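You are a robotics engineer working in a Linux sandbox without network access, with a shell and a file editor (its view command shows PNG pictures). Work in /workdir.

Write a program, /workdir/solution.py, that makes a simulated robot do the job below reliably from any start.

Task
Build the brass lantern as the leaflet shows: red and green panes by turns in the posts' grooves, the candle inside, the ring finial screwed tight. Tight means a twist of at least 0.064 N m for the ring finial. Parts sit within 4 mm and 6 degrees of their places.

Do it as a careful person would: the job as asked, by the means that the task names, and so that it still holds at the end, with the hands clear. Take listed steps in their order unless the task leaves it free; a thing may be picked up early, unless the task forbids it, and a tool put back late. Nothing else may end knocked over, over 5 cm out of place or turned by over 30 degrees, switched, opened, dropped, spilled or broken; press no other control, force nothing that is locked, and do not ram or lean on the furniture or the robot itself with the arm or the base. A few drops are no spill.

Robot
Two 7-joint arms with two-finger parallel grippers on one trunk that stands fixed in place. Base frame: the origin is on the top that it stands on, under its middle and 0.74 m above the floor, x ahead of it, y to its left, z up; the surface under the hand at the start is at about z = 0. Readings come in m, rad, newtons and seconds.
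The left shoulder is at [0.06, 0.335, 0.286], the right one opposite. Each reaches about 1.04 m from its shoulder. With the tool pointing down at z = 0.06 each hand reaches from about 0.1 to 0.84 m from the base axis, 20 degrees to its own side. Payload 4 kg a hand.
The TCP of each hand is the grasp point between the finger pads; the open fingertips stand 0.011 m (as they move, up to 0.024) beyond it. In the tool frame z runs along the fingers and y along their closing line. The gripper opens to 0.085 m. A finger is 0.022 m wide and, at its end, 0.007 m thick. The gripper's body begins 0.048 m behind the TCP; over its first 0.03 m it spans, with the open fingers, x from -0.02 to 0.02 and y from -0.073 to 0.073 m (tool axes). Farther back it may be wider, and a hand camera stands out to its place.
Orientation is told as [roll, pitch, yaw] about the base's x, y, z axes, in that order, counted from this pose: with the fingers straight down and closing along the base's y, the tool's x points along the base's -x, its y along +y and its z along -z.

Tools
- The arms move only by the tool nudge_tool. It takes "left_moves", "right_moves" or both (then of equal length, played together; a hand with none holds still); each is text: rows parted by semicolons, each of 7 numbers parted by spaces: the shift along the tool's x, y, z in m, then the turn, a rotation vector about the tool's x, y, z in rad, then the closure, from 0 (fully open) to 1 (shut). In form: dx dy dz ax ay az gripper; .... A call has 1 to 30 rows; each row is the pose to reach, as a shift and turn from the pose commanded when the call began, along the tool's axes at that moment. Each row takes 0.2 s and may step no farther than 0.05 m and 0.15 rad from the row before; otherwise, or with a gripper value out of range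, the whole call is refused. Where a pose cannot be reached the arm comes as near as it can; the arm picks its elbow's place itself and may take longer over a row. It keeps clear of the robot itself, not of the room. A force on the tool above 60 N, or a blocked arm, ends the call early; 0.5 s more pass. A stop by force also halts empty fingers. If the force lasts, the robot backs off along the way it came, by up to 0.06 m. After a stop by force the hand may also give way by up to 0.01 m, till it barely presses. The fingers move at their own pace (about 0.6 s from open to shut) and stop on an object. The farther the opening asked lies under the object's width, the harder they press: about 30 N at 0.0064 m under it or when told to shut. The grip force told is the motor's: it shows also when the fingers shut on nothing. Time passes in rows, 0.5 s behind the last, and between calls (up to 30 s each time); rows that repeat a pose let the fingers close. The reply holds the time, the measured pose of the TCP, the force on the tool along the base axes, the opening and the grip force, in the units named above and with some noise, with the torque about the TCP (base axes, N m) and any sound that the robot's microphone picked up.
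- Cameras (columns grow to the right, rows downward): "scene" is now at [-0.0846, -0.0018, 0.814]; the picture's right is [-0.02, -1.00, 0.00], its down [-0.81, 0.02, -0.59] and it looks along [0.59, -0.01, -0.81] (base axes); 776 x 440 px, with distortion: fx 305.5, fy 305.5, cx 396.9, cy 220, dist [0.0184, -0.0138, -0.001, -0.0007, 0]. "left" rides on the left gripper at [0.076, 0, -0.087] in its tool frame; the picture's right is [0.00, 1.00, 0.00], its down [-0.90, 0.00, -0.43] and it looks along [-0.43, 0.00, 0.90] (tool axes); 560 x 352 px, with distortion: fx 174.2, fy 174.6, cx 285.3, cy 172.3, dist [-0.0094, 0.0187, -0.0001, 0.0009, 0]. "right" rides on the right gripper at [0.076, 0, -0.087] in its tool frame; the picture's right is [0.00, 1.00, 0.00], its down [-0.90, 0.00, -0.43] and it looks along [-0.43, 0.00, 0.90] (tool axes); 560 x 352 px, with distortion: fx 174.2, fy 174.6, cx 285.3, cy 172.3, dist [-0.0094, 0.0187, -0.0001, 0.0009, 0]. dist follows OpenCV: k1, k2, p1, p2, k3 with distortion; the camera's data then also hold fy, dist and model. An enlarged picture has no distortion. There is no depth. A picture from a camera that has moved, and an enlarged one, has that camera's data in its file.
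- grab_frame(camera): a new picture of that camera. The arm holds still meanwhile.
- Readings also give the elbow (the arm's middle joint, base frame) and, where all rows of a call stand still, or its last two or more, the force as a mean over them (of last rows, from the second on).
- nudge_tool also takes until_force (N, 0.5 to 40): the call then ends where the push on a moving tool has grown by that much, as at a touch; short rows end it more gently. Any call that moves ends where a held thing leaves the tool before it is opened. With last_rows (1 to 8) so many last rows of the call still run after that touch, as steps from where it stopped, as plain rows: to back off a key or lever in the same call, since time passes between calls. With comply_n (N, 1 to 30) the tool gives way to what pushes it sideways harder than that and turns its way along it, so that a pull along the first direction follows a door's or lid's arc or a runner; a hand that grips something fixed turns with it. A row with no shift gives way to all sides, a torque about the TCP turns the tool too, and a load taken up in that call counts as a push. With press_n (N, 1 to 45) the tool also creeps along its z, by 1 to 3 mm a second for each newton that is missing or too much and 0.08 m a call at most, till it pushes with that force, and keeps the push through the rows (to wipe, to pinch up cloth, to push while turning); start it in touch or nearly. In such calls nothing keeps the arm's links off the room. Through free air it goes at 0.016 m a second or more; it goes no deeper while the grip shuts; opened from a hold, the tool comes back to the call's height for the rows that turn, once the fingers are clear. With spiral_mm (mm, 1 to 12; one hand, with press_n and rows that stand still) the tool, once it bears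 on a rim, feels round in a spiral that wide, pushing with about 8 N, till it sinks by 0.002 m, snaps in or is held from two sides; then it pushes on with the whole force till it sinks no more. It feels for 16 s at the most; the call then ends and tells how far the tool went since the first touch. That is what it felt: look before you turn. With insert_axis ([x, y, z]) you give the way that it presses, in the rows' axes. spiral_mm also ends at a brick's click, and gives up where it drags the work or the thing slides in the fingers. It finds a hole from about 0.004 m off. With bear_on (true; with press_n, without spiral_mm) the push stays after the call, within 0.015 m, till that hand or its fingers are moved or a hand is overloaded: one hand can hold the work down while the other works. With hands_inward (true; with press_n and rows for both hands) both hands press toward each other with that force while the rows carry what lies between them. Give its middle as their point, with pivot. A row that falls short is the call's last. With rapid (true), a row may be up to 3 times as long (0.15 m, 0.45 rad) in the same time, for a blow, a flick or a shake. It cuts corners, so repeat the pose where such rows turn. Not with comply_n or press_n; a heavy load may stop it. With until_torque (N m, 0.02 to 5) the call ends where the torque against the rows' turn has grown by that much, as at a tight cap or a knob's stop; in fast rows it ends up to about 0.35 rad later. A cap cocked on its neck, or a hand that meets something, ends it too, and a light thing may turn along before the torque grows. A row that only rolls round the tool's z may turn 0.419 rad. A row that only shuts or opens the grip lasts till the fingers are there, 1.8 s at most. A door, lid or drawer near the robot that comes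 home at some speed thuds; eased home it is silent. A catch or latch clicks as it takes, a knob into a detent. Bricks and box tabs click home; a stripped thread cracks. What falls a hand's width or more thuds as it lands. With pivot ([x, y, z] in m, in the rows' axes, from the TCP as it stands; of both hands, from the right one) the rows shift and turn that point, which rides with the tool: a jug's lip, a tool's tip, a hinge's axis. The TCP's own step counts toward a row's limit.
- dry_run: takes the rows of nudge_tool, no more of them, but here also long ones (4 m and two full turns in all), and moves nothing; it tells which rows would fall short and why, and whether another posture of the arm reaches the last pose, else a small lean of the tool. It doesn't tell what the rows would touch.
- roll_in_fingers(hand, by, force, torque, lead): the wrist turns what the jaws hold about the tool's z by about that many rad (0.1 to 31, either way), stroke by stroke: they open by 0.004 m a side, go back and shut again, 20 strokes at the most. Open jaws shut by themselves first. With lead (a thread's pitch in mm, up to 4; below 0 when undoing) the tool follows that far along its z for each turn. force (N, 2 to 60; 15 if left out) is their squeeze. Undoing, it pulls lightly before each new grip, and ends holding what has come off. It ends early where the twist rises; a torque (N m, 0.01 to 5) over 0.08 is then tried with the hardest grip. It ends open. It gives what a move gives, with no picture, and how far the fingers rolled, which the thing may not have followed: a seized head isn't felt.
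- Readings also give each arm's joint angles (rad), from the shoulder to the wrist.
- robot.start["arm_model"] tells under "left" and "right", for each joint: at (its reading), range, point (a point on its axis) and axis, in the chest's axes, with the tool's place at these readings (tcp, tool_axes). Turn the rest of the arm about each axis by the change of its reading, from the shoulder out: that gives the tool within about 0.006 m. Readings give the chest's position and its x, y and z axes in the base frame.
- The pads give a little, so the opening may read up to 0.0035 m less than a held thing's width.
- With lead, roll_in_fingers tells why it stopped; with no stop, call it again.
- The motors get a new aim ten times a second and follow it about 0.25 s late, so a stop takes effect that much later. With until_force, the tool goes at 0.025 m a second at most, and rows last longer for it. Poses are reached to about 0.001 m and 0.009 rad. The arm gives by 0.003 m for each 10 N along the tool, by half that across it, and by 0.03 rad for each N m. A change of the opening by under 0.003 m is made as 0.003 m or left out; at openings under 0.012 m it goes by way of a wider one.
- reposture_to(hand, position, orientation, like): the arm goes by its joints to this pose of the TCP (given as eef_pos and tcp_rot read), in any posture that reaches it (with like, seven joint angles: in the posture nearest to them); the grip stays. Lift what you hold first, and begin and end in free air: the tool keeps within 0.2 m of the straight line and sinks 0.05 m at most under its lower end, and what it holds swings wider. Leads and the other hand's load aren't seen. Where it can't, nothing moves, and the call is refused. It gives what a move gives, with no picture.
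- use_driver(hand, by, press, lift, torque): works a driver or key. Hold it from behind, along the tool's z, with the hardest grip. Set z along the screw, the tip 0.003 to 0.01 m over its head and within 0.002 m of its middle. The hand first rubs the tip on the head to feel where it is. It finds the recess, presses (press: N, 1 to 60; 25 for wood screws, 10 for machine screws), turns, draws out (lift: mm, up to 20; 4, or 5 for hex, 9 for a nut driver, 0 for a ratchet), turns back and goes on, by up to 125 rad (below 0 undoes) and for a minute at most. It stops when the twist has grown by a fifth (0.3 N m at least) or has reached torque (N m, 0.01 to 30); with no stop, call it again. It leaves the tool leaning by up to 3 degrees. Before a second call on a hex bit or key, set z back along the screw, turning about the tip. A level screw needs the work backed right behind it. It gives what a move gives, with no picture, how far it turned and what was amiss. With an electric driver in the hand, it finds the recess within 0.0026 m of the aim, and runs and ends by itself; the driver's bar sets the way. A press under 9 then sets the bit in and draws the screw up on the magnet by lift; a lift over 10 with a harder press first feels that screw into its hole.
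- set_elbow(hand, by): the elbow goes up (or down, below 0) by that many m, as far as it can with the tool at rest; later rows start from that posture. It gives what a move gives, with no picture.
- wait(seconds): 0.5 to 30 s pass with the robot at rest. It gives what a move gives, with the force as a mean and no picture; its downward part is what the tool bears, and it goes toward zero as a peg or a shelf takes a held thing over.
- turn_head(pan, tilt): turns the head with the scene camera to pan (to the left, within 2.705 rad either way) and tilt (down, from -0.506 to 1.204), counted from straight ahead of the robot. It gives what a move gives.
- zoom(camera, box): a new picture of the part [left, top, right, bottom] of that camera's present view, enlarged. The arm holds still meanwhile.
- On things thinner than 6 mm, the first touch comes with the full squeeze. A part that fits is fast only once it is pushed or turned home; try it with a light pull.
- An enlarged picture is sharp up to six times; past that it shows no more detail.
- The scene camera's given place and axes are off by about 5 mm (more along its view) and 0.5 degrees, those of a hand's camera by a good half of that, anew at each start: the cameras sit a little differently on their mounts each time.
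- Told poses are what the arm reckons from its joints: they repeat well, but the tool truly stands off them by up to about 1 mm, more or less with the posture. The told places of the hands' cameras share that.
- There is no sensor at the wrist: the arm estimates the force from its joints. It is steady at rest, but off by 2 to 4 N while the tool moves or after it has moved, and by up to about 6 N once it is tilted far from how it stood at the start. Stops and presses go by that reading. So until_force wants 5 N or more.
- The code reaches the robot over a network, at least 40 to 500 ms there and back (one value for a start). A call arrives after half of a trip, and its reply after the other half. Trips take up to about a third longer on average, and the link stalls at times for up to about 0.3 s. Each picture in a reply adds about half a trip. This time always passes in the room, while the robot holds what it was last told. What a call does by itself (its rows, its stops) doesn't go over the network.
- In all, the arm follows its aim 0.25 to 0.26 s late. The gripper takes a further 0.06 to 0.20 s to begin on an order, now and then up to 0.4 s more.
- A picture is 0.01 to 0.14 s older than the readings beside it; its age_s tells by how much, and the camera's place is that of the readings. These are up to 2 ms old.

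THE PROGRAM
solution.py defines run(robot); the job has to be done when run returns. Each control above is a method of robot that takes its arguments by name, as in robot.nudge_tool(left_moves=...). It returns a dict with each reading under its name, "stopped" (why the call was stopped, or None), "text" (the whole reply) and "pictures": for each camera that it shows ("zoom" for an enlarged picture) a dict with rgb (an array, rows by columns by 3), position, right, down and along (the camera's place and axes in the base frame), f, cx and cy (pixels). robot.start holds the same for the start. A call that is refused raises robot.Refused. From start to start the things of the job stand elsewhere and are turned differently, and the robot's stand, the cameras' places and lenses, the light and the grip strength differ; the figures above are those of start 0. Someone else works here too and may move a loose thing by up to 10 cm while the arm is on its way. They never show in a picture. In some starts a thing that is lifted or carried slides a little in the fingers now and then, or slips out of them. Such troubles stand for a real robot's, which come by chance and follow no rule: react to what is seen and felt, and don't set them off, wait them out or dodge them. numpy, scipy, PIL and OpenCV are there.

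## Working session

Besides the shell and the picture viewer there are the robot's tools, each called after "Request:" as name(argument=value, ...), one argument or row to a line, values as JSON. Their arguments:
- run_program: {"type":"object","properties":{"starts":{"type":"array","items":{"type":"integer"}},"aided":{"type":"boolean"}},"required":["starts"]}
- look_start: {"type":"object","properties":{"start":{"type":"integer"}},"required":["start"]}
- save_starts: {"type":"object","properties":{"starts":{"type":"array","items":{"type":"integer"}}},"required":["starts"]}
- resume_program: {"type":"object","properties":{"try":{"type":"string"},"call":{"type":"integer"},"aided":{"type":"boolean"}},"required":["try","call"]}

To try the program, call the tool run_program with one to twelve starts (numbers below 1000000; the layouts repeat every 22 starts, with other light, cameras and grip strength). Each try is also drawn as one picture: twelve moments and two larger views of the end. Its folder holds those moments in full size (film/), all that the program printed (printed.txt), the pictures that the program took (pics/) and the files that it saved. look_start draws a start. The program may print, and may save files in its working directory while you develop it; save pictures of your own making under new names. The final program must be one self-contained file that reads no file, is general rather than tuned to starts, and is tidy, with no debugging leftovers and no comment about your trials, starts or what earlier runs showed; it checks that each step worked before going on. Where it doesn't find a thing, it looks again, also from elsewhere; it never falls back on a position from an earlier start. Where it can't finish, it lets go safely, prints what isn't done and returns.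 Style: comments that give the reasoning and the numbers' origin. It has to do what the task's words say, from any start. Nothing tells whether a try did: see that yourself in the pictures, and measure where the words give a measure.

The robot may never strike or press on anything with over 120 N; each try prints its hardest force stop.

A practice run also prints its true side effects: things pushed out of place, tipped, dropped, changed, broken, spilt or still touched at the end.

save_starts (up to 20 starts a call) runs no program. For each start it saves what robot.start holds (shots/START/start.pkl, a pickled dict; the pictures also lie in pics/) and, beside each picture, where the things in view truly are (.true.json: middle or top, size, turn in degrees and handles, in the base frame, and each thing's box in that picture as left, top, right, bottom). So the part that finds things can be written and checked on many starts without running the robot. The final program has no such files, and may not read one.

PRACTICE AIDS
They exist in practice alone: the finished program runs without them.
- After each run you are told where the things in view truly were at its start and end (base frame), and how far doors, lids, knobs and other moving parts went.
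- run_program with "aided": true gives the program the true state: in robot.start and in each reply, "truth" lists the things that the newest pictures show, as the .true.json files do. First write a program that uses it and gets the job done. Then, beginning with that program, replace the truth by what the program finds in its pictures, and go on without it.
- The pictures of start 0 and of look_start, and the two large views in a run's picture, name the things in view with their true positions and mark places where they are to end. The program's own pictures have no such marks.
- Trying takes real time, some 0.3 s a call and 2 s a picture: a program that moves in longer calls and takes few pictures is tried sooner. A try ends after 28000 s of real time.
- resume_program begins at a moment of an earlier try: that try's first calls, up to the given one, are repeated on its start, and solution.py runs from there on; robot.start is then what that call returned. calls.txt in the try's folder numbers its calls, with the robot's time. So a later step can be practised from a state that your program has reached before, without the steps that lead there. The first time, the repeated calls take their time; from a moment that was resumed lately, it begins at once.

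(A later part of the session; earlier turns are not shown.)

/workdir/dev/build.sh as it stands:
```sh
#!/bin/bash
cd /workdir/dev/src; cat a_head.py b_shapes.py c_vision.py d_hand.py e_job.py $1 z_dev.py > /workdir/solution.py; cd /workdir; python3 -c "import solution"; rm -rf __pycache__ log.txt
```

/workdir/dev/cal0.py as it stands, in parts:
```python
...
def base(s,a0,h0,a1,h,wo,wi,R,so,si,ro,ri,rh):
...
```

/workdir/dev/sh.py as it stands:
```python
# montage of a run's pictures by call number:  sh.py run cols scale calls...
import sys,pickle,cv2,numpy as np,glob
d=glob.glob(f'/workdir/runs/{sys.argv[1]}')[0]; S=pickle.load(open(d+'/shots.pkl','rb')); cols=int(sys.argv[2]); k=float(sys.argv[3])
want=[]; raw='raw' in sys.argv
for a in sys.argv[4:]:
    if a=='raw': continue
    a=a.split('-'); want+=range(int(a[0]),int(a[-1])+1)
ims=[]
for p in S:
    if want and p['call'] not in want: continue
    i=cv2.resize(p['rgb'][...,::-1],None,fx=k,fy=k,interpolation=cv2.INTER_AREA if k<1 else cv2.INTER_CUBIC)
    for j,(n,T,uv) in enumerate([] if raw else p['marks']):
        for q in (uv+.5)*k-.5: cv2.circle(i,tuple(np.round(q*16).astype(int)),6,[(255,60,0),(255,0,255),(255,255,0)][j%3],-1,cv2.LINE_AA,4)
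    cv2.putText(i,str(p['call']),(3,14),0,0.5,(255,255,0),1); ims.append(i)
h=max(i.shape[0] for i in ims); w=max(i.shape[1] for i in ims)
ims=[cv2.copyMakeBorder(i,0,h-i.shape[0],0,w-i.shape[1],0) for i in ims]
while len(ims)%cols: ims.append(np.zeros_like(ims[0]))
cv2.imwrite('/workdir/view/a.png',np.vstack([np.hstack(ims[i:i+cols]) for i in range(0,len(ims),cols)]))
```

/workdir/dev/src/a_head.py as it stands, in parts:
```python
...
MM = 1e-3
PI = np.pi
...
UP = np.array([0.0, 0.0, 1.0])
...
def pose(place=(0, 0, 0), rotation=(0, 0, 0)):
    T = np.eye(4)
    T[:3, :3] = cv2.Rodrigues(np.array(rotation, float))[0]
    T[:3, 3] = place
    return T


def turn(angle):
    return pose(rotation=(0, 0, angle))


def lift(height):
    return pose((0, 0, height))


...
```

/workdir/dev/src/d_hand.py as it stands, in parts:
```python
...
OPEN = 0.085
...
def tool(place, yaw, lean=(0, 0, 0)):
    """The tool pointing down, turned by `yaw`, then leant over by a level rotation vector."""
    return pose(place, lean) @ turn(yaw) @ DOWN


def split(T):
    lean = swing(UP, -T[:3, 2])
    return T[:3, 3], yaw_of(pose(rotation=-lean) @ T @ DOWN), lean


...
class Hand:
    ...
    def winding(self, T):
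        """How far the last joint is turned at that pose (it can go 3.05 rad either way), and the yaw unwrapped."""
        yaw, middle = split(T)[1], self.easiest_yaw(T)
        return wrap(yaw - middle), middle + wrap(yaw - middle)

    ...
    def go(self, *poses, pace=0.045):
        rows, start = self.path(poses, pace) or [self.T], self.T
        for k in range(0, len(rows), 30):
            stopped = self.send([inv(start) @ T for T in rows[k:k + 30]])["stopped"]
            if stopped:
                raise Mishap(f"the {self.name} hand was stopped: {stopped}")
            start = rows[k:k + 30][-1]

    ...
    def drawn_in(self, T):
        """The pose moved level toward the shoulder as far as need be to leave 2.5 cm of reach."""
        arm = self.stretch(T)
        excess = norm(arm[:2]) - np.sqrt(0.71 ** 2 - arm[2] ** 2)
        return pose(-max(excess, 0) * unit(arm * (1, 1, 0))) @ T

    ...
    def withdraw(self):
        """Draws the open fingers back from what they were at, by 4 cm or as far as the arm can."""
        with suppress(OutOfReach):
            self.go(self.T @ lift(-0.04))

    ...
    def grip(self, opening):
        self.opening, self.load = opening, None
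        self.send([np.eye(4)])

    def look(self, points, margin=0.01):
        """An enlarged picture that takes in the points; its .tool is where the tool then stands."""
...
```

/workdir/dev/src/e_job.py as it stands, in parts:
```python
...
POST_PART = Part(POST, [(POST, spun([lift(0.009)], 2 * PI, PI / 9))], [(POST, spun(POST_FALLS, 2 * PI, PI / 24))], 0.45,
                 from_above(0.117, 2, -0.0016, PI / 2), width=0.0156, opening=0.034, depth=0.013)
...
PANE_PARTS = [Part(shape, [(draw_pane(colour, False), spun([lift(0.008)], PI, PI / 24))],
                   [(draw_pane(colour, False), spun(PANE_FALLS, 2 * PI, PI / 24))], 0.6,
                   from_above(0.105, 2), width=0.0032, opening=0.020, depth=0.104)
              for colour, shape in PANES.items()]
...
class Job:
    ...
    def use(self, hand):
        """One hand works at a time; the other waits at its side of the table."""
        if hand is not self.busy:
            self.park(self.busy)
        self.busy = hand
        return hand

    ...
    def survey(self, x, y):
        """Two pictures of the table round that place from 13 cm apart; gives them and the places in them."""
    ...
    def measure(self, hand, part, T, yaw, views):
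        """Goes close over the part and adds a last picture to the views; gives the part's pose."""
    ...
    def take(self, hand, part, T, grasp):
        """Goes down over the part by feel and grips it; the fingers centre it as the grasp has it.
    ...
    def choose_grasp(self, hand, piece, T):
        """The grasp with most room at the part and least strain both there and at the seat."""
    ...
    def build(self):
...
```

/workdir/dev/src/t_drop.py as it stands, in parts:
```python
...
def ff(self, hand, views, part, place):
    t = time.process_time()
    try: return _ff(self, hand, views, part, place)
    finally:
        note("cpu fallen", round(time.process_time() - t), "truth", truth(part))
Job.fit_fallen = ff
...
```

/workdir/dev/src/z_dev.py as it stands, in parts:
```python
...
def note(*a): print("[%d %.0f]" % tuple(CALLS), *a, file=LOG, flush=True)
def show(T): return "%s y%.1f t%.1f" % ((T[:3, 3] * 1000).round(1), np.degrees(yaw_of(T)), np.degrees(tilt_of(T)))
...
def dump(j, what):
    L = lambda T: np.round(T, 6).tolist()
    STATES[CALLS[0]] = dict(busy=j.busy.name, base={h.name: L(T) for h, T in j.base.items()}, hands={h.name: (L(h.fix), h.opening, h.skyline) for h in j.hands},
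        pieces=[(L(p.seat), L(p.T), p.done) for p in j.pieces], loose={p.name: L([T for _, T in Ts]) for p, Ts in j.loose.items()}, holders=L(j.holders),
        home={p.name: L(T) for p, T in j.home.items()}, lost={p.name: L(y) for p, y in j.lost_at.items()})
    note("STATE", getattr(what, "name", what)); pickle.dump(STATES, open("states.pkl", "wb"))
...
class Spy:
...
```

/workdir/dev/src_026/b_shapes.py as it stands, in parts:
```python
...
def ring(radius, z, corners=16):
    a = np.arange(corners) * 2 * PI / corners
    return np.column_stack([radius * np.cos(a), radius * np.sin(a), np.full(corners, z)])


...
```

```bash
cd /workdir; awk -F'[][ ]' '$2>=87 && $2<=128' runs/027_start12/log.txt | grep '   \. ' | cut -c1-200
```

```text
[89 204]    . nudge l [0.3949 0.1798 0.1556] F [1.7, 0.2, -0.1] M [0.01, 0.22, 0.2] w 0.0189 q7 -2.152  
[90 207]    . nudge l [0.3982 0.1802 0.1147] F [0.1, -0.8, 0.6] M [0.12, -0.03, 0.28] w 0.0189 q7 -2.169  
[91 208]    . nudge l [0.3977 0.1803 0.1149] F [-1.8, 0.8, 0.2] M [-0.23, 0.11, 0.2] w 0.0037 q7 -2.166  
[92 209]    . nudge l [0.3978 0.1803 0.1149] F [-2.0, 0.9, 0.1] M [-0.24, 0.14, 0.2] w 0.0037 q7 -2.164  
[93 211]    . nudge l [0.3898 0.1855 0.148 ] F [0.0, 0.0, 0.6] M [-0.04, 0.0, 0.11] w 0.0032 q7 -2.014  
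[94 216]    . nudge l [0.3884 0.187  0.1154] F [0.8, -0.8, -0.3] M [0.14, 0.18, 0.04] w 0.0032 q7 -2.016 stopped in row 22 (left hand): the force on the tool changed by as much as was asked; the  
[95 217]    . nudge l [0.3884 0.187  0.1153] F [0.8, -0.7, -0.7] M [0.17, 0.17, 0.04] w 0.02 q7 -2.016  
[96 218]    . nudge l [0.3887 0.187  0.1564] F [1.4, 0.3, -1.0] M [-0.06, 0.13, -0.06] w 0.02 q7 -2.012  
[97 222]    . nudge l [0.4482 0.4491 0.3295] F [-0.5, -1.3, -0.7] M [0.16, -0.14, 0.16] w 0.0849 q7 0.326  
[98 225]    . nudge r [ 0.4014 -0.2595  0.1711] F [-0.8, 1.2, 1.8] M [-0.13, -0.08, -0.09] w 0.034 q7 1.271  
[100 226]    . nudge r [ 0.4002 -0.2623  0.1553] F [-1.2, 1.2, 1.2] M [-0.09, -0.09, 0.0] w 0.034 q7 1.297  
[101 228]    . nudge r [ 0.4005 -0.2615  0.1252] F [-0.1, -0.1, 2.2] M [0.05, 0.04, -0.01] w 0.034 q7 1.274  
[102 229]    . nudge r [ 0.4006 -0.2614  0.1253] F [-0.3, 0.6, 1.9] M [-0.04, -0.1, 0.03] w 0.0156 q7 1.267  
[103 230]    . nudge r [ 0.3937 -0.2686  0.1908] F [0.5, 1.1, 0.6] M [-0.04, 0.11, -0.06] w 0.0156 q7 1.342  
[104 232]    . nudge r [ 0.3935 -0.268   0.2404] F [0.4, 1.1, 0.6] M [-0.15, -0.1, -0.11] w 0.0276 q7 1.361  
[105 232]    . nudge r [ 0.3935 -0.268   0.2403] F [0.6, 1.4, 0.5] M [-0.19, -0.08, -0.1] w 0.0 q7 1.361  
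[106 233]    . nudge r [ 0.3927 -0.269   0.28  ] F [-0.8, 0.8, 0.3] M [-0.01, -0.05, 0.05] w 0.0 q7 1.377  
[107 236]    . nudge r [0.4232 0.0144 0.2294] F [-1.0, 1.3, 1.1] M [-0.15, -0.17, -0.06] w 0.0849 q7 -0.742  
[109 240]    . nudge r [ 0.4013 -0.2964  0.1802] F [0.2, 1.0, 2.1] M [-0.15, -0.02, 0.07] w 0.0849 q7 1.351  
[111 246]    . nudge r [ 0.4031 -0.2369  0.1804] F [-0.6, 1.0, 1.8] M [-0.16, -0.09, 0.05] w 0.0849 q7 -1.77  
[115 256]    . nudge r [ 0.4003 -0.2077  0.1618] F [-0.2, 0.7, 1.7] M [0.05, -0.01, -0.01] w 0.032 q7 -1.81  
[116 259]    . nudge r [ 0.4002 -0.2082  0.1217] F [-0.1, 1.5, 1.2] M [-0.19, 0.07, 0.07] w 0.032 q7 -1.77  
[117 260]    . nudge r [ 0.4003 -0.2082  0.1218] F [-0.1, 1.4, 1.4] M [-0.17, 0.05, 0.07] w 0.0156 q7 -1.77  
[118 261]    . nudge r [ 0.4003 -0.2082  0.1218] F [-0.2, 1.3, 1.4] M [-0.16, 0.04, 0.07] w 0.0156 q7 -1.77  
[119 264]    . nudge r [ 0.3992 -0.2618  0.1596] F [-0.4, 0.3, 1.0] M [0.05, -0.08, -0.01] w 0.0156 q7 -1.67  
[120 268]    . nudge r [ 0.401  -0.2626  0.1346] F [-1.9, -0.1, 3.1] M [0.01, -0.23, 0.09] w 0.0156 q7 -1.648 stopped in row 18 (right hand): the force on the tool changed by as much as was asked; the
[121 275]    . nudge r [ 0.4016 -0.2602  0.1219] F [-1.5, 0.2, 1.5] M [-0.07, -0.24, -0.11] w 0.0156 q7 -1.614 stopped in row 3 (right hand): it sank and bears again, or is held from two sides; the co
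[122 276]    . nudge r [ 0.4016 -0.2602  0.1219] F [-1.5, 0.1, 1.6] M [-0.04, -0.22, -0.11] w 0.0156 q7 -1.613 stopped in row 3 (right hand): the force on the tool changed by as much as was asked; the
[123 277]    . nudge r [ 0.4016 -0.2602  0.1218] F [-1.1, 0.3, 1.1] M [-0.04, -0.21, -0.11] w 0.0345 q7 -1.613  
[124 277]    . nudge r [ 0.4023 -0.2618  0.162 ] F [-1.0, 0.8, 0.3] M [-0.24, -0.05, -0.15] w 0.0345 q7 -1.641  
[125 281]    . nudge r [ 0.4513 -0.4491  0.33  ] F [-0.8, 1.7, 1.1] M [-0.22, -0.01, -0.02] w 0.0851 q7 0.36  
[126 285]    . nudge l [0.4247 0.1876 0.1525] F [0.1, -0.8, -0.7] M [0.12, -0.01, 0.1] w 0.02 q7 1.038  
[128 286]    . nudge l [0.4249 0.1867 0.1939] F [-0.6, -1.2, -1.3] M [0.21, -0.03, 0.05] w 0.02 q7 1.063  
```

```bash
cd /workdir; python3 dev/sh.py 027_start12 3 0.8 74-165; python3 -c "
import cv2; print(cv2.imread('/workdir/view/a.png').shape)"
```

```text
(1680, 1344, 3)
```

View /workdir/view/a.png

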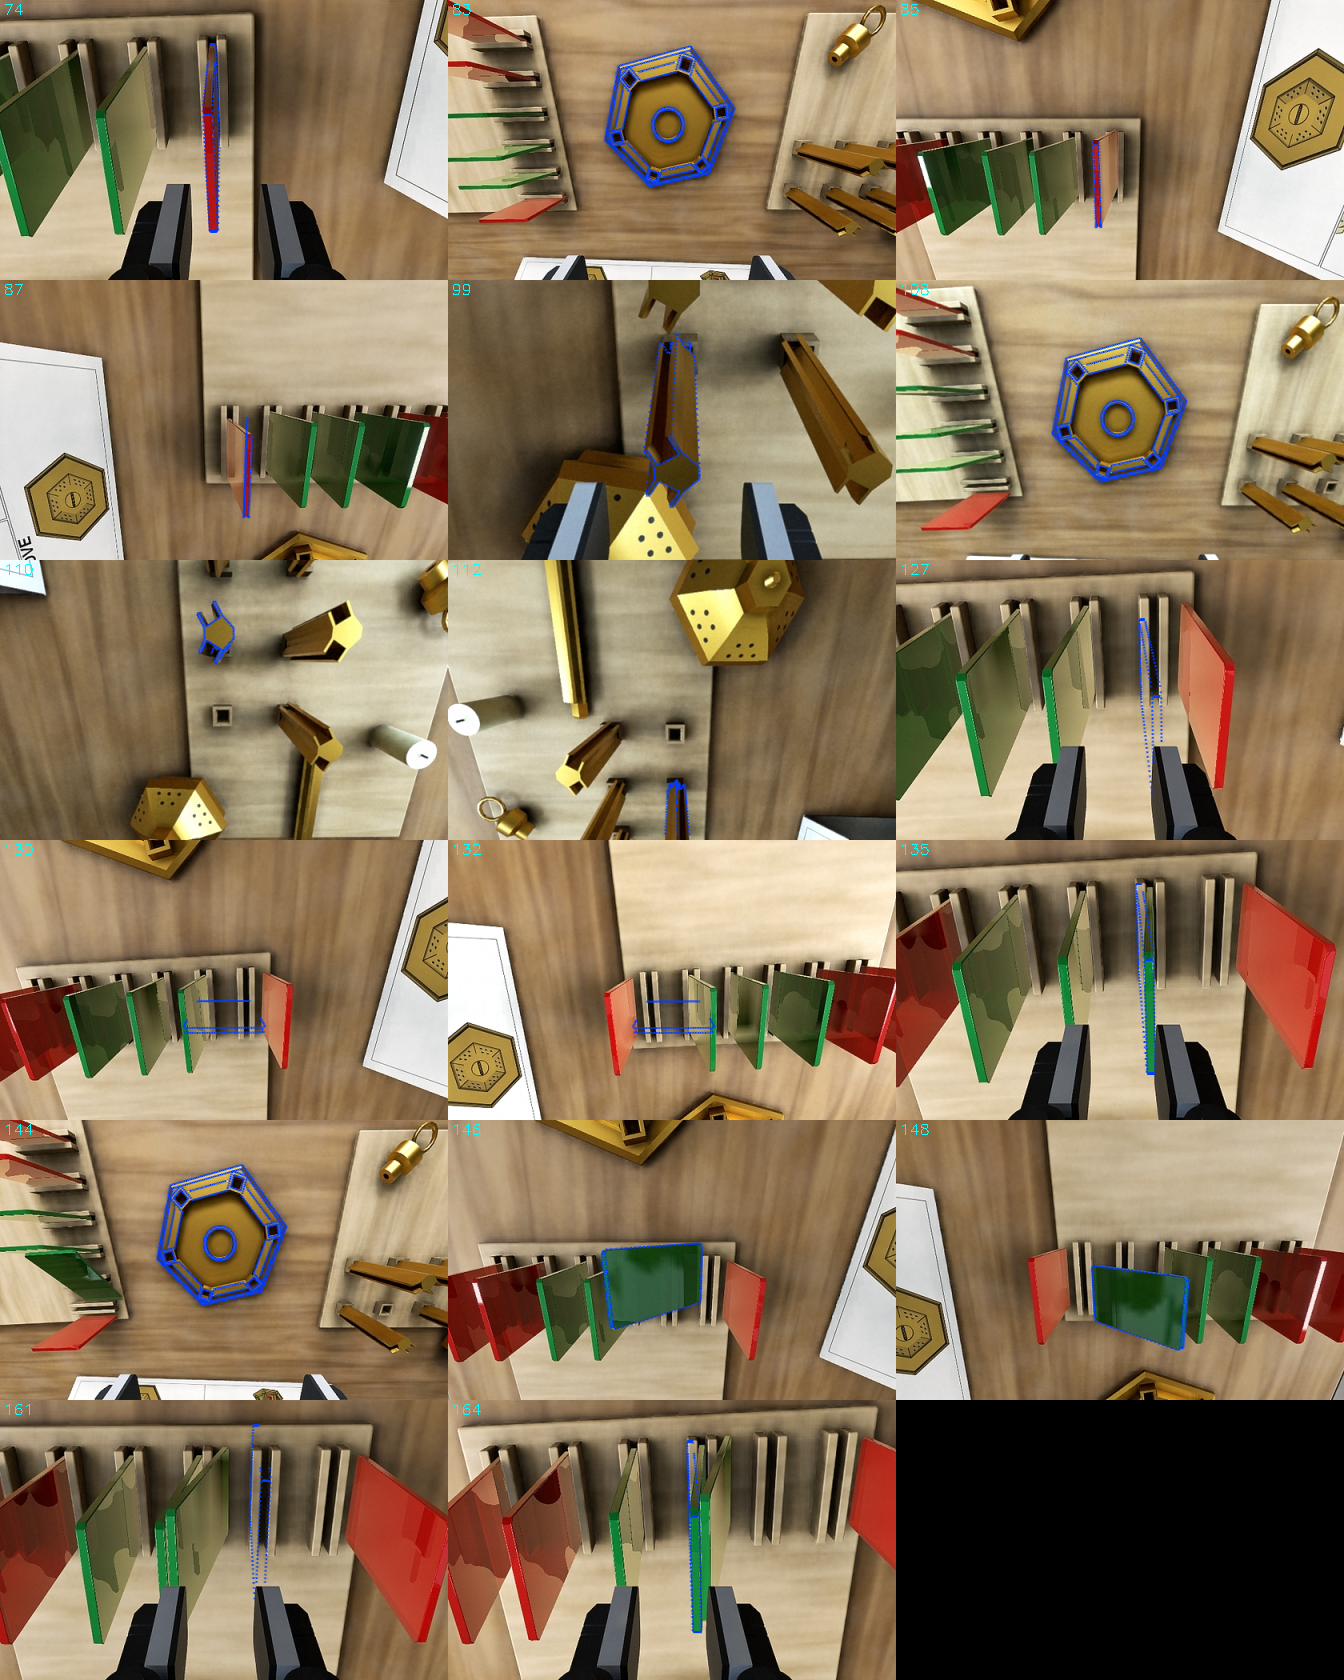

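```bash
cd /workdir; for r in 13 15; do echo == $r; grep -v '   \. \|   T \|\] cal\|\] see \|survey\|cannot reach' runs/027_start$r/log.txt | sed 's/cpu fallen//' | cut -c1-190 | sed -n 3,200p | awk '!/ way /||!s[$1]++' | head -72; done
```

```text
== 13
[52 137] DROP post 0.063 [-0.007 -0.002] from [ 452.3 -273.9    8.9] y-0.3 t0.1
[55 141] TROUBLE the post slipped out of the fingers
[62 156] fallen post [0.61, 0.58] mid [ 371.8 -303.3   11.5] [-0.98 -0.18 -0.  ] [ 0.18 -0.98 -0.03]
[62 156]  11 truth [('grooved', [0.37, -0.304, 0.012], -80.0, 90)]
[62 156] way 20.34 0.02 [ 376.9 -304.    21.3] y10.2 t149.9 held [41.6  0.  35.3] y91.0 t120.0 [470.  80. 207.] y-160.3 t0.0
[63 156] way 20.66 0.02 [ 376.9 -304.    21.3] y10.2 t149.9 held [41.6  0.  35.3] y91.0 t120.0 [470.  80. 207.] y178.1 t0.0
[64 156] way 22.06 0.02 [ 395.2 -300.7   22.8] y10.2 t179.9 held [35.   0.  11.3] y90.0 t90.0 [470.  80. 220.] y-160.3 t0.0
[68 176] gripped 0.0 [ 396.3 -301.5   58.9] y10.5 t179.9
[69 177] TROUBLE the fingers missed the post
[74 188] fallen post [0.62, 0.68] mid [ 372.1 -303.2   12.6] [-0.98 -0.18 -0.01] [ 0.18 -0.98 -0.02]
[74 188]  14 truth [('grooved', [0.37, -0.304, 0.012], -80.0, 90)]
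[74 188] way 20.0 0.02 [ 377.  -303.9   22.4] y10.2 t149.2 held [41.6  0.  35.3] y90.7 t120.0 [470.  80. 207.] y-159.8 t0.0
[75 188] way 20.32 0.02 [ 377.  -303.9   22.4] y10.2 t149.2 held [41.6  0.  35.3] y90.7 t120.0 [470.  80. 207.] y178.6 t0.0
[76 188] way 22.45 0.02 [ 377.  -303.9   22.4] y10.2 t149.2 held [41.6  0.  35.3] y90.7 t120.0 [470.  80. 207.] y157.0 t0.0
[77 188] way 22.47 0.02 [ 379.7 -303.4   23.6] y10.2 t164.2 held [46.4  0.  23.7] y90.4 t105.0 [470.  80. 207.] y-159.8 t0.0
[81 217] gripped 0.0156 [ 378.6 -303.5   26.9] y10.3 t164.2
[84 228] believe post 0.68 tint 0.72 [467.4  77.7 205. ] y-157.4 t1.7 [-0.03  0.01  1.  ]
[86 231] believe post 0.73 tint 0.93 [464.9  78.1 206.5] y-157.1 t0.5 [-0.01 -0.    1.  ]
[89 238] gripped 0.0156 [465.4  78.9 323.4] y-66.9 t179.8
[92 247] RESCUED post attempt 2
[110 292] believe red pane 0.78 tint 0.81 [443.5 233.9   8.3] y86.8 t0.3 [ 0. -0.  1.]
[113 298] gripped 0.003 [444.7 233.1 113.7] y86.7 t179.8
[113 298] DROP red pane 0.048 [-0.003 -0.002] from [444.4 233.4   8.7] y86.7 t0.2
[116 302] TROUBLE the red pane slipped out of the fingers
[123 317] fallen red pane [0.9, 0.82] mid [430.7 241.5  19.9] [ 0.93 -0.05  0.38] [0.05 1.   0.  ]
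[123 317]  20 truth [('green p', [0.485, 0.232, 0.058], 87.0, 6), ('red pan', [0.432, 0.243, 0.021], 87.0, 67)]
[123 317] way 1.97 0.05 [415.9 242.2  21.8] y177.0 t172.9 held [33.8  0.  16.6] y90.0 t105.0 [470. -80. 220.] y-21.6 t0.0
[127 349] gripped 0.0502 [416.1 240.9  28.5] y176.9 t172.5
[131 364] believe red pane 0.78 tint 0.86 [475.5 -75.5 214.2] y-22.3 t1.0 [0.01 0.02 1.  ]
[133 369] believe red pane 0.58 tint 0.81 [475.4 -76.  211.7] y-21.7 t0.6 [0.   0.01 1.  ]
[133 369] TROUBLE the red pane is not where it was seen
[139 392] set down [384.6 243.2   1.4] y87.0 t67.8
[145 405] fallen red pane [0.84, 0.89] mid [430.8 239.9  20.1] [ 0.93 -0.05  0.37] [0.06 1.   0.  ]
[145 405]  17 truth [('green p', [0.485, 0.232, 0.058], 87.0, 6), ('red pan', [0.432, 0.241, 0.021], 87.0, 67)]
[145 405] way 2.01 0.05 [404.  241.4  17.2] y176.7 t173.1 held [21.3  0.  13.2] y90.0 t105.0 [470. -80. 233.] y-21.6 t0.0
[146 405] way 2.37 0.05 [416.1 240.7  22. ] y176.7 t173.1 held [33.8  0.  16.6] y90.0 t105.0 [470. -80. 220.] y-21.6 t0.0
[147 405] way 2.38 0.05 [404.  241.4  17.2] y176.7 t173.1 held [21.3  0.  13.2] y90.0 t105.0 [470. -80. 233.] y0.0 t0.0
[148 405] way 2.74 0.05 [416.1 240.7  22. ] y176.7 t173.1 held [33.8  0.  16.6] y90.0 t105.0 [470. -80. 220.] y0.0 t0.0
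[149 405] way 3.14 0.05 [454.  238.5  37.5] y-3.3 t158.1 held [22.   0.   7.5] y-90.0 t90.0 [470. -80. 233.] y158.4 t0.0
[153 435] gripped 0.06 [453.7 236.8  41.6] y-3.3 t158.0
[154 437] TROUBLE the fingers missed the red pane
[159 449] fallen red pane [0.86, 0.9] mid [429.6 242.7  18.7] [ 0.93 -0.05  0.35] [0.06 1.   0.  ]
[159 449]  14 truth [('green p', [0.486, 0.236, 0.058], 87.0, 6), ('red pan', [0.431, 0.244, 0.02], 87.0, 68)]
[159 449] way 2.03 0.05 [402.7 244.2  16.3] y176.7 t174.4 held [21.3  0.  13.2] y90.0 t105.0 [470. -80. 233.] y-21.6 t0.0
[160 449] way 2.4 0.05 [402.7 244.2  16.3] y176.7 t174.4 held [21.3  0.  13.2] y90.0 t105.0 [470. -80. 233.] y0.0 t0.0
[161 449] way 2.41 0.05 [414.8 243.5  20.9] y176.7 t174.4 held [33.8  0.  16.6] y90.0 t105.0 [470. -80. 220.] y-21.6 t0.0
[162 449] way 2.78 0.05 [414.8 243.5  20.9] y176.7 t174.4 held [33.8  0.  16.6] y90.0 t105.0 [470. -80. 220.] y0.0 t0.0
[163 449] way 4.05 0.05 [425.1 242.9  25. ] y176.7 t159.4 held [48.   0.   7.5] y90.0 t90.0 [470. -80. 207.] y-21.6 t0.0
[164 449] way 4.15 0.05 [453.1 241.3  35.6] y-3.3 t159.4 held [22.   0.   7.5] y-90.0 t90.0 [470. -80. 233.] y158.4 t0.0
[168 476] gripped 0.06 [451.7 240.9  39.7] y-3.4 t159.6
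[169 478] TROUBLE the fingers missed the red pane
[172 484] believe red pane 0.75 tint 0.98 [620.9 229.8   8.2] y86.3 t0.5 [-0.01  0.    1.  ]
[175 489] gripped 0.003 [620.  230.5 114.1] y-93.8 t179.5
[175 489] RESCUED red pane attempt 4
[180 517] set down [620.7 226.    8.6] y86.4 t0.7
[185 527] believe post 0.46 tint 1.0 [ 453.1 -212.     8.7] y-0.5 t0.1 [ 0. -0.  1.]
[188 533] gripped 0.0156 [ 452.  -211.6  125.9] y-90.2 t179.9
[188 533] DROP post 0.067 [-0.001 -0.005] from [ 453.4 -211.6    8.9] y-0.2 t0.1
[191 538] TROUBLE the post slipped out of the fingers
[198 553] fallen post [0.42, 0.6] mid [ 409.3 -201.8   15.2] [-0.61  0.78 -0.11] [ 0.23  0.04 -0.97]
[198 553]  38 truth [('grooved', [0.407, -0.203, 0.014], 9.0, 96), ('grooved', [0.45, -0.2, 0.072], 0.0, 22)]
[198 553] way 12.04 0.02 [ 411.9 -204.7   23.9] y-52.1 t143.6 held [41.6 -0.  35.3] y-157.4 t120.0 [470.  80. 207.] y99.8 t0.0
[202 596] gripped 0.0232 [ 407.6 -198.1   34. ] y-51.7 t143.5
[205 605] believe post 0.73 tint 0.84 [465.   77.  205.4] y99.7 t2.1 [0.04 0.01 1.  ]
[207 609] believe post 0.53 tint 0.73 [465.   76.5 207.3] y99.6 t2.1 [0.04 0.01 1.  ]
[210 616] gripped 0.0156 [470.   76.  324.4] y9.5 t177.8
[273 691] Traceback (most recent call last):
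  File "solution.py", line 1946, in run
    try: _run(Spy(robot))
         ~~~~^^^^^^^^^^^^
  File "solution.py", line 1892, in run
    j.build(); j.persist(j.leave)
== 15
[52 129] DROP post 0.039 [-0.008 -0.006] from [ 454.5 -210.2    9. ] y-0.0 t0.2
[55 132] TROUBLE the post slipped out of the fingers
[62 146] fallen post [0.52, 0.65] mid [ 375.6 -204.7   11.3] [-0.99  0.15 -0.02] [0.12 0.86 0.49]
[62 146]  16 truth [('grooved', [0.374, -0.205, 0.012], 83.0, 92)]
[62 146] way 3.47 0.02 [ 386.  -204.8   23.6] y-8.4 t179.1 held [48.   0.  11.3] y-90.0 t90.0 [470.  80. 207.] y-8.1 t0.0
[66 172] gripped 0.018 [ 386.6 -204.4   24.5] y-8.5 t178.7
[69 182] believe post 0.68 tint 0.85 [470.2  82.6 203.9] y-5.7 t1.2 [-0.    0.02  1.  ]
[71 183] believe post 0.65 tint 0.79 [470.4  83.1 202. ] y-5.8 t1.5 [-0.    0.03  1.  ]
[74 189] gripped 0.0156 [469.1  86.2 318.6] y-95.7 t178.3
[77 197] RESCUED post attempt 1
[82 215] set down [ 450.1 -211.1    4.2] y-0.1 t0.6
[86 222] believe red pane 0.81 tint 0.93 [435.6 265.1   8.3] y85.4 t0.6 [-0.01  0.    1.  ]
[89 227] gripped 0.0033 [434.6 265.9 113.6] y-94.3 t179.6
[89 227] DROP red pane 0.036 [ 0.005 -0.01 ] from [435.4 265.8   8.6] y85.7 t0.4
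[92 231] TROUBLE the red pane slipped out of the fingers
[99 244] fallen red pane [0.66, 0.63] mid [458.4 248.4  55.6] [ 0.31 -0.03  0.95] [0.08 1.   0.  ]
[99 244]  4 truth [('green p', [0.476, 0.26, 0.058], 85.0, 6), ('red pan', [0.461, 0.247, 0.056], 85.0, 18)]
[99 244] way 5.81 0.0032 [475.5 246.9 107.9] y-94.6 t161.9 held [ -0.   0. 105.] y180.0 t180.0 None
[103 261] gripped 0.0088 [475.7 247.5 108.7] y-95.0 t162.7
[104 262] TROUBLE the fingers missed the red pane
[109 271] fallen red pane [0.76, 0.8] mid [467.5 245.1  56.3] [-0.05 -0.03  1.  ] [0.1  0.99 0.04]
[109 271]  3 truth [('red pan', [0.598, 0.249, 0.058], 85.0, 6), ('red pan', [0.563, 0.252, 0.058], 85.0, 6), ('green p', [0.467, 0.261, 0.058], 85.0, 6), ('red pan', [0.458, 0.245, 0.057], 
[109 271] way 5.63 0.0032 [464.8 243.3 111.2] y-95.6 t176.6 held [ -0.   0. 105.] y180.0 t180.0 None
[110 271] way 5.63 0.0032 [464.8 243.3 111.2] y-95.6 t176.6 held [ -0.   0. 105.] y180.0 t180.0 None
[111 271] way 5.63 0.0032 [464.8 243.3 111.2] y-95.6 t176.6 held [ -0.   0. 105.] y180.0 t180.0 None
[112 271] way 5.63 0.0032 [464.8 243.3 111.2] y-95.6 t176.6 held [ -0.   0. 105.] y180.0 t180.0 None
[113 271] way 5.67 0.0032 [464.8 243.3 111.2] y84.4 t176.6 held [  0.  -0. 105.] y-0.0 t180.0 None
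[117 286] gripped 0.0079 [463.8 243.1 111.7] y84.8 t177.1
[118 288] TROUBLE the fingers missed the red pane
[123 296] fallen red pane [0.71, 0.75] mid [462.9 246.2  60.1] [ 0.02 -0.02  1.  ] [0.08 1.   0.02]
[123 296]  3 truth [('green p', [0.511, 0.257, 0.058], 86.0, 6)]
[123 296] way 6.53 0.0032 [463.9 245.3 115.1] y-94.7 t178.6 held [ -0.   0. 105.] y180.0 t180.0 None
[127 311] gripped 0.0077 [464.2 245.5 114.6] y-94.7 t178.8
[128 312] TROUBLE the fingers missed the red pane
[131 315] believe red pane 0.55 tint 0.69 [578.8 251.3   8. ] y85.1 t0.5 [-0.01 -0.    1.  ]
[131 315] TROUBLE the red pane is not where it was seen
[134 319] believe red pane 0.55 tint 0.67 [613.5 248.2   8.9] y85.0 t1.3 [-0.    0.02  1.  ]
[134 319] TROUBLE the red pane is not where it was seen
[139 328] fallen red pane [0.69, 0.7] mid [457.7 246.6  59.5] [ 0.02 -0.02  1.  ] [0.08 1.   0.02]
[139 328]  4 truth [('green p', [0.511, 0.257, 0.058], 85.0, 6)]
[139 328] way 5.13 0.05 [455.6 246.5  76.7] y-5.0 t161.5 held [-20.5  -0.   63.9] y-90.0 t160.0 [435.6 265.1   8.3] y85.4 t0.6
[143 343] gripped 0.0504 [455.2 247.1  76.5] y-4.7 t161.7
[147 360] set down [433.1 268.9   9.5] y84.9 t1.1
[151 367] believe red pane 0.79 tint 0.91 [435.6 268.5   9.2] y85.6 t0.1 [ 0. -0.  1.]
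[154 376] gripped 0.0033 [435.5 269.2 114.6] y85.6 t180.0
[154 376] RESCUED red pane attempt 6
[157 384] set down [435.4 269.6   9.6] y85.5 t0.1
[162 394] believe post 0.58 tint 0.97 [ 453.7 -209.3    8.4] y0.5 t0.3 [-0. -0.  1.]
[165 398] gripped 0.0156 [ 452.1 -209.5  125.8] y-89.1 t179.4
[165 398] DROP post 0.033 [ 0.005 -0.002] from [ 454.3 -208.4    8.8] y0.9 t0.6
[168 402] TROUBLE the post slipped out of the fingers
[175 416] fallen post [0.18, 0.38] mid [ 390.6 -211.3   22.7] [-0.94  0.22  0.25] [0.28 0.08 0.96]
[175 416]  10 truth [('grooved', [0.377, -0.21, 0.013], 180.0, 94)]
[175 416] TROUBLE the post is not where it fell
[178 429] believe post 0.61 tint 0.94 [ 453.5 -157.4    8.7] y-0.2 t0.2 [-0. -0.  1.]
[181 434] gripped 0.0156 [ 452.1 -157.5  126.4] y89.8 t179.6
[181 434] RESCUED post attempt 2
[184 443] set down [ 453.4 -156.9    9.5] y-0.2 t0.4
[189 452] believe green pane 0.47 tint 0.43 [478.6 256.5   8.1] y85.6 t1.0 [0.   0.02 1.  ]
[189 452] TROUBLE the green pane is not where it was seen
[194 463] fallen green pane [0.56, 0.65] mid [482.1 248.4  57.9] [-0.08 -0.02  1.  ] [0.08 1.   0.03]
[194 463]  3 truth [('green p', [0.476, 0.26, 0.058], 86.0, 6), ('green p', [0.511, 0.258, 0.058], 86.0, 6)]
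[194 463] way 1.09 0.0032 [477.8 247.2 112.8] y-94.4 t175.3 held [ -0.   0. 105.] y180.0 t180.0 None
[195 463] way 1.09 0.0032 [477.8 247.2 112.8] y-94.4 t175.3 held [ -0.   0. 105.] y180.0 t180.0 None
[196 463] way 1.09 0.0032 [477.8 247.2 112.8] y-94.4 t175.3 held [ -0.   0. 105.] y180.0 t180.0 None
[197 463] way 1.09 0.0032 [477.8 247.2 112.8] y-94.4 t175.3 held [ -0.   0. 105.] y180.0 t180.0 None
[198 463] way 1.13 0.0032 [477.8 247.2 112.8] y85.6 t175.3 held [  0.  -0. 105.] y-0.0 t180.0 None
[202 474] gripped 0.0035 [477.3 246.9 112.8] y85.9 t175.8
[202 474] DROP green pane 0.064 [-0.003 -0.001] from [486.  249.5   8.1] y85.6 t4.7
[205 478] TROUBLE the green pane slipped out of the fingers
[212 493] fallen green pane [0.7, 0.74] mid [464.6 256.   64.2] [-0.41  0.02  0.91] [-0.05 -1.   -0.01]
[212 493]  10 truth [('red pan', [0.621, 0.253, 0.058], 87.0, 6), ('green p', [0.552, 0.256, 0.058], 87.0, 6), ('red pan', [0.586, 0.255, 0.058], 87.0, 6), ('green p', [0.466, 0.255, 0.065],
```

```bash
cd /workdir; for f in $(grep -l 'slipped out' runs/0[012][0-9]_*/log.txt | grep -v 027); do grep -B3 'TROUBLE.*slipped out' $f | grep -v '^--' | awk -v f=$f '/gripped/{g=$0} /nudge/{n=$0} /TROUBLE/{print substr(f,6,12), $5,$6, "|", substr(g,1,62), "|", substr(n,index(n,"nudge"),36)}'; done
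```

```text
015_start3/l the right | [127 241] gripped 0.0156 [ 503.7 -206.3  125.5] y-89.2 t179.6 | nudge r [ 0.4484 -0.1038  0.2893] F 
025_start48/ crown slipped | [256 560] gripped 0.08 [568.9 421.8  36.4] y-19.1 t179.7 | nudge l [0.5709 0.4222 0.1681] F [0.
026_start74/ red pane | [239 529] gripped 0.0033 [618.2 242.6 113. ] y-90.8 t179.9 | nudge l [0.6185 0.2443 0.2555] F [0.
026_start74/ red pane | [266 578] gripped 0.0549 [554.5 242.9  42.4] y178.8 t178.8 | nudge l [0.5539 0.2439 0.1958] F [0.
026_start74/ red pane | [266 578] gripped 0.0549 [554.5 242.9  42.4] y178.8 t178.8 | nudge l [0.5177 0.0849 0.2774] F [0.
026_start78/ post slipped | [122 243] gripped 0.0156 [ 454.6 -207.6  125.4] y89.5 t179.5 | nudge r [ 0.4556 -0.2079  0.2573] F 
026_start78/ green pane | [270 550] gripped 0.0031 [495.2 188.3 114. ] y-88.6 t179.7 | nudge l [0.4926 0.1894 0.2439] F [0.
026_start79/ finial slipped | [56 143] gripped 0.0276 [ 618.9 -206.    32.7] y39.6 t179.9 | nudge r [ 0.6211 -0.2062  0.1782] F 
026_start79/ cup slipped | [101 243] gripped 0.03 [ 547.2 -390.    44.6] y14.8 t179.7 | nudge r [ 0.5487 -0.3787  0.1998] F 
026_start81/ green pane | [275 640] gripped 0.0031 [540.5 253.9 113.7] y-94.9 t179.5 | nudge l [0.5405 0.2546 0.2472] F [0.
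```

```bash
cd /workdir; cat > dev/src/t_data.py <<'E'

# ---- data harness (aided runs only)
TRUTH = [None]; SETS = []
class Tap:
    def __init__(s, robot): s.robot = robot; s.start = robot.start; s.Refused = robot.Refused
    def __getattr__(s, name):
        def call(**k):
            r = getattr(s.robot, name)(**k)
            if name == "zoom": t = r.get("truth") or []; TRUTH[0] = t.get("things", []) if isinstance(t, dict) else t
            return r
        return call
def drop(hand, r):
    load = hand.load
    up = r.uniform(0.06, 0.095); d = r.normal(0, 0.003, 2); tilt = r.normal(0, 0.02, 3)
    note("DROP", load.part.name, round(up, 3), d.round(3), "from", show(hand.T @ load.held))
    hand.go(lift(0.04) @ hand.T, pose((*d, up)) @ hand.T @ pose(rotation=tilt))
    hand.opening = min(hand.width + 0.012, OPEN); hand.load = None
    hand.go(lift(0.05) @ hand.T, pace=0.025)
def look_round(hand, place, height, radius):
    overs = [hand.drawn_in(tool(place * (1, 1, 0) + height * UP, yaw * hand.side) @ pose((0.02, 0, 0))) for yaw in (PI / 6, 5 * PI / 6, 1.5 * PI)]
    if abs(hand.winding(overs[0])[1] - hand.winding(hand.T)[1]) > abs(hand.winding(overs[2])[1] - hand.winding(hand.T)[1]): overs.reverse()
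    hand.opening = OPEN; calls = []; truth = []
    for k, over in enumerate(overs):
        (hand.go if k else hand.travel)(over)
        hand.look(place * (1, 1, 0) + ring(radius * 1000, 30) * MM, 0); calls.append(CALLS[0]); truth += TRUTH[0]
    return calls, truth
def uniq(truth, word):
    return list({(x["name"], tuple(x["centre"])): x for x in truth if word in x["name"]}.values())
def run(robot):
    robot = Spy(Tap(robot)); t0 = time.time()
    r = np.random.default_rng(int(robot.start["pictures"]["scene"]["rgb"].sum()) % 99730)
    j = Job(robot); j.assemble = lambda: None; j.secure_finial = lambda: None
    try:
        j.build()
        for word, hand, parts in (("post", j.right, [POST_PART]), ("pane", j.left, PANE_PARTS)):
            j.use(hand); stand = [(p, T) for p in parts for _, T in j.loose[p]]; rack = np.mean([T[:3, 3] for _, T in stand], 0); old = []
            for n in range(3):
                try:
                    part, T = stand[r.integers(len(stand))]; piece = next(p for p in j.pieces if p.part is part)
                    hand.opening = part.opening
                    with suppress(Trouble): T = j.measure(hand, part, T, split(T @ j.choose_grasp(hand, piece, T))[1], [])
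                    j.take(hand, part, T, j.choose_grasp(hand, piece, T)); drop(hand, r)
                except Trouble as e: note("TROUBLE", e); hand.grip(0.03); hand.withdraw()
                hand.opening = OPEN
                x, y = np.clip(rack[:2], (0.47, -0.35), (0.55, 0.35)); c0 = CALLS[0]; j.survey(x, y); survey = [p["call"] for p in SHOTS[-2:]]; truth = list(TRUTH[0])
                wide, t = look_round(hand, rack, 0.28, 0.17); truth += t; mine = uniq(truth, word)
                new = [x for x in mine if x["tilt"] > 8 and all(norm(np.array(x["centre"]) - o) > 0.01 for o in old)]; old = [np.array(x["centre"]) for x in mine if x["tilt"] > 8]
                place = np.array(new[0]["centre"]) if new else T[:3, 3]
                close, t = look_round(hand, place, 0.18, 0.075); truth += t; mine = uniq(truth, word)
                note("SET", word, [(x["name"][:7], x["centre"], x["yaw"], x["tilt"]) for x in mine if x["tilt"] > 2])
                SETS.append(dict(word=word, hand=hand.name, rack=rack, xy=(x, y), lost=T[:3, 3], place=place, survey=survey, wide=wide, close=close, truth=mine, base=j.base[hand],
                                 others={p.name: [T for _, T in f] for p, f in j.loose.items() if p not in parts}, holders=j.holders))
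                pickle.dump(SETS, open("sets.pkl", "wb"))
                stand = [(next(p for p in parts if word == "post" or p.name == x["name"]), pose((x["centre"][0], x["centre"][1], 0.0085)) @ turn(np.radians(x["yaw"]))) for x in mine if x["tilt"] < 8
                         and all(norm(np.array(x["centre"][:2]) - o["centre"][:2]) > 0.03 or o["centre"][2] < 0.03 for o in mine if o is not x)]
                if not stand: break
    except Exception: note(traceback.format_exc()); print(traceback.format_exc()[-200:])
    pickle.dump(SHOTS, open("shots.pkl", "wb")); note("end real", round(time.time() - t0))
E
dev/build.sh t_data.py
```

```text
(no output)
```

Request:
run_program(
  starts=[4,19,22,29],
  aided=true,
)

```text
start 4: the program ran to its end; ended at 405 s after 188 calls; force stops 0; side effects: none; picture: runs/028_start4/film.png
truly, at the start (base frame, m): lantern base middle [0.502, 0.061, 0.013], turned -71.0 degrees; grooved post middle [0.451, -0.21, 0.067], turned 0.0 degrees; grooved post middle [0.45, -0.157, 0.067], turned 0.0 degrees; grooved post middle [0.45, -0.104, 0.067], turned 0.0 degrees; grooved post middle [0.507, -0.21, 0.067], turned 0.0 degrees; grooved post middle [0.506, -0.157, 0.067], turned 0.0 degrees; grooved post middle [0.506, -0.104, 0.067], turned 0.0 degrees; red pane middle [0.617, 0.24, 0.058], turned 90.0 degrees; green pane middle [0.547, 0.24, 0.058], turned 90.0 degrees; red pane middle [0.582, 0.24, 0.058], turned 90.0 degrees; green pane middle [0.477, 0.24, 0.058], turned 90.0 degrees; red pane middle [0.442, 0.24, 0.058], turned 90.0 degrees; green pane middle [0.512, 0.24, 0.058], turned 90.0 degrees; candle cup middle [0.679, -0.307, 0.014], turned 76.0 degrees; lantern candle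 middle [0.604, -0.221, 0.039], turned 37.0 degrees; lantern crown middle [0.57, 0.423, 0.022], turned 41.0 degrees
truly, at the end (base frame, m): lantern base middle [0.502, 0.061, 0.013], turned -71.0 degrees; grooved post middle [0.447, -0.21, 0.068], turned 0.0 degrees; grooved post middle [0.453, -0.164, 0.08], turned 3.0 degrees; grooved post middle [0.45, -0.104, 0.067], turned 0.0 degrees; grooved post middle [0.482, -0.21, 0.069], turned 0.0 degrees; grooved post middle [0.506, -0.157, 0.067], turned 0.0 degrees; grooved post middle [0.506, -0.104, 0.067], turned 1.0 degrees; red pane middle [0.617, 0.24, 0.058], turned 90.0 degrees; green pane middle [0.527, 0.24, 0.064], turned 90.0 degrees; red pane middle [0.545, 0.236, 0.062], turned 90.0 degrees; green pane middle [0.481, 0.24, 0.058], turned 90.0 degrees; red pane middle [0.488, 0.307, 0.018], turned 126.0 degrees; green pane middle [0.508, 0.24, 0.058], turned 90.0 degrees; candle cup middle [0.679, -0.307, 0.014], turned 76.0 degrees; lantern candle middle [0.604, -0.221, 0.039], turned 37.0 degrees; lantern crown middle [0.57, 0.423, 0.022], turned 41.0 degrees

start 19: the program ran to its end; ended at 349 s after 197 calls; force stops 0; side effects: none; picture: runs/028_start19/film.png
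truly, at the start (base frame, m): lantern base middle [0.416, 0.052, 0.013], turned 39.0 degrees; grooved post middle [0.4, -0.21, 0.067], turned 0.0 degrees; grooved post middle [0.4, -0.157, 0.067], turned 0.0 degrees; grooved post middle [0.4, -0.104, 0.067], turned 0.0 degrees; grooved post middle [0.456, -0.21, 0.067], turned 0.0 degrees; grooved post middle [0.456, -0.157, 0.067], turned 0.0 degrees; grooved post middle [0.456, -0.104, 0.067], turned 0.0 degrees; red pane middle [0.573, 0.265, 0.058], turned 89.0 degrees; green pane middle [0.503, 0.267, 0.058], turned 89.0 degrees; red pane middle [0.538, 0.266, 0.058], turned 89.0 degrees; green pane middle [0.433, 0.268, 0.058], turned 89.0 degrees; red pane middle [0.398, 0.269, 0.058], turned 89.0 degrees; green pane middle [0.468, 0.267, 0.058], turned 89.0 degrees; candle cup middle [0.639, -0.359, 0.014], turned 131.0 degrees; lantern candle middle [0.566, -0.237, 0.039], turned 92.0 degrees; lantern crown middle [0.452, 0.417, 0.022], turned 89.0 degrees
truly, at the end (base frame, m): lantern base middle [0.484, 0.034, 0.013], turned 39.0 degrees; grooved post middle [0.36, -0.248, 0.014], turned -180.0 degrees; grooved post middle [0.4, -0.157, 0.067], turned 0.0 degrees; grooved post middle [0.424, -0.105, 0.071], turned 0.0 degrees; grooved post middle [0.456, -0.213, 0.068], turned 0.0 degrees; grooved post middle [0.454, -0.178, 0.072], turned 0.0 degrees; grooved post middle [0.459, -0.105, 0.068], turned 0.0 degrees; red pane middle [0.577, 0.265, 0.058], turned 89.0 degrees; green pane middle [0.544, 0.263, 0.052], turned 89.0 degrees; red pane middle [0.558, 0.265, 0.064], turned 89.0 degrees; green pane middle [0.428, 0.268, 0.058], turned 89.0 degrees; red pane middle [0.397, 0.269, 0.058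], turned 89.0 degrees; green pane middle [0.461, 0.263, 0.047], turned 89.0 degrees; candle cup middle [0.639, -0.359, 0.014], turned 131.0 degrees; lantern candle middle [0.566, -0.237, 0.039], turned 92.0 degrees; lantern crown middle [0.452, 0.417, 0.022], turned 89.0 degrees
Trouble: the base is not where it was seen.

start 22: the program ran to its end; ended at 329 s after 187 calls; force stops 0; side effects: none; picture: runs/028_start22/film.png
truly, at the start (base frame, m): lantern base middle [0.514, 0.006, 0.013], turned 30.0 degrees; grooved post middle [0.451, -0.26, 0.067], turned 0.0 degrees; grooved post middle [0.451, -0.207, 0.067], turned 0.0 degrees; grooved post middle [0.45, -0.154, 0.067], turned 0.0 degrees; grooved post middle [0.507, -0.26, 0.067], turned 0.0 degrees; grooved post middle [0.507, -0.207, 0.067], turned 0.0 degrees; grooved post middle [0.506, -0.154, 0.067], turned 0.0 degrees; red pane middle [0.61, 0.181, 0.058], turned 85.0 degrees; green pane middle [0.54, 0.187, 0.058], turned 85.0 degrees; red pane middle [0.575, 0.184, 0.058], turned 85.0 degrees; green pane middle [0.471, 0.193, 0.058], turned 85.0 degrees; red pane middle [0.436, 0.196, 0.058], turned 85.0 degrees; green pane middle [0.506, 0.19, 0.058], turned 85.0 degrees; candle cup middle [0.553, -0.425, 0.014], turned 164.0 degrees; lantern candle middle [0.629, -0.242, 0.039], turned 143.0 degrees; lantern crown middle [0.427, 0.352, 0.021], turned -157.0 degrees
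truly, at the end (base frame, m): lantern base middle [0.514, 0.006, 0.013], turned 30.0 degrees; grooved post middle [0.45, -0.26, 0.067], turned 0.0 degrees; grooved post middle [0.45, -0.207, 0.067], turned 0.0 degrees; grooved post middle [0.45, -0.154, 0.067], turned 0.0 degrees; grooved post middle [0.507, -0.263, 0.068], turned 0.0 degrees; grooved post middle [0.506, -0.233, 0.077], turned 28.0 degrees; grooved post middle [0.497, -0.194, 0.059], turned -7.0 degrees; red pane middle [0.608, 0.181, 0.058], turned 85.0 degrees; green pane middle [0.538, 0.118, 0.035], turned 88.0 degrees; red pane middle [0.573, 0.184, 0.058], turned 85.0 degrees; green pane middle [0.446, 0.195, 0.024], turned 85.0 degrees; red pane middle [0.444, 0.198, 0.027], turned 85.0 degrees; green pane middle [0.503, 0.191, 0.058], turned 85.0 degrees; candle cup middle [0.553, -0.425, 0.014], turned 164.0 degrees; lantern candle middle [0.629, -0.242, 0.039], turned 143.0 degrees; lantern crown middle [0.425, 0.353, 0.021], turned -157.0 degrees

start 29: the program ran to its end; ended at 396 s after 186 calls; force stops 0; side effects: none; picture: runs/028_start29/film.png
truly, at the start (base frame, m): lantern base middle [0.48, 0.001, 0.013], turned -142.0 degrees; grooved post middle [0.451, -0.26, 0.067], turned 0.0 degrees; grooved post middle [0.451, -0.207, 0.067], turned 0.0 degrees; grooved post middle [0.45, -0.154, 0.067], turned 0.0 degrees; grooved post middle [0.507, -0.26, 0.067], turned 0.0 degrees; grooved post middle [0.507, -0.207, 0.067], turned 0.0 degrees; grooved post middle [0.506, -0.154, 0.067], turned 0.0 degrees; red pane middle [0.617, 0.19, 0.058], turned 90.0 degrees; green pane middle [0.547, 0.19, 0.058], turned 90.0 degrees; red pane middle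 [0.582, 0.19, 0.058], turned 90.0 degrees; green pane middle [0.477, 0.19, 0.058], turned 90.0 degrees; red pane middle [0.442, 0.19, 0.058], turned 90.0 degrees; green pane middle [0.512, 0.19, 0.058], turned 90.0 degrees; candle cup middle [0.506, -0.424, 0.014], turned 150.0 degrees; lantern candle middle [0.652, -0.289, 0.031], turned 1.0 degrees; lantern crown middle [0.603, 0.32, 0.022], turned -97.0 degrees
truly, at the end (base frame, m): lantern base middle [0.48, 0.001, 0.013], turned -142.0 degrees; grooved post middle [0.438, -0.23, 0.016], turned 159.0 degrees; grooved post middle [0.45, -0.207, 0.067], turned 0.0 degrees; grooved post middle [0.45, -0.154, 0.067], turned 0.0 degrees; grooved post middle [0.506, -0.26, 0.067], turned 0.0 degrees; grooved post middle [0.506, -0.207, 0.067], turned 0.0 degrees; grooved post middle [0.506, -0.154, 0.067], turned 0.0 degrees; red pane middle [0.617, 0.19, 0.058], turned 90.0 degrees; green pane middle [0.567, 0.171, 0.069], turned 83.0 degrees; red pane middle [0.587, 0.19, 0.058], turned 90.0 degrees; green pane middle [0.473, 0.19, 0.058], turned 90.0 degrees; red pane middle [0.392, 0.19, 0.013], turned 89.0 degrees; green pane middle [0.495, 0.189, 0.066], turned 90.0 degrees; candle cup middle [0.506, -0.424, 0.014], turned 150.0 degrees; lantern candle middle [0.652, -0.289, 0.031], turned 1.0 degrees; lantern crown middle [0.603, 0.32, 0.022], turned -97.0 degrees
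```

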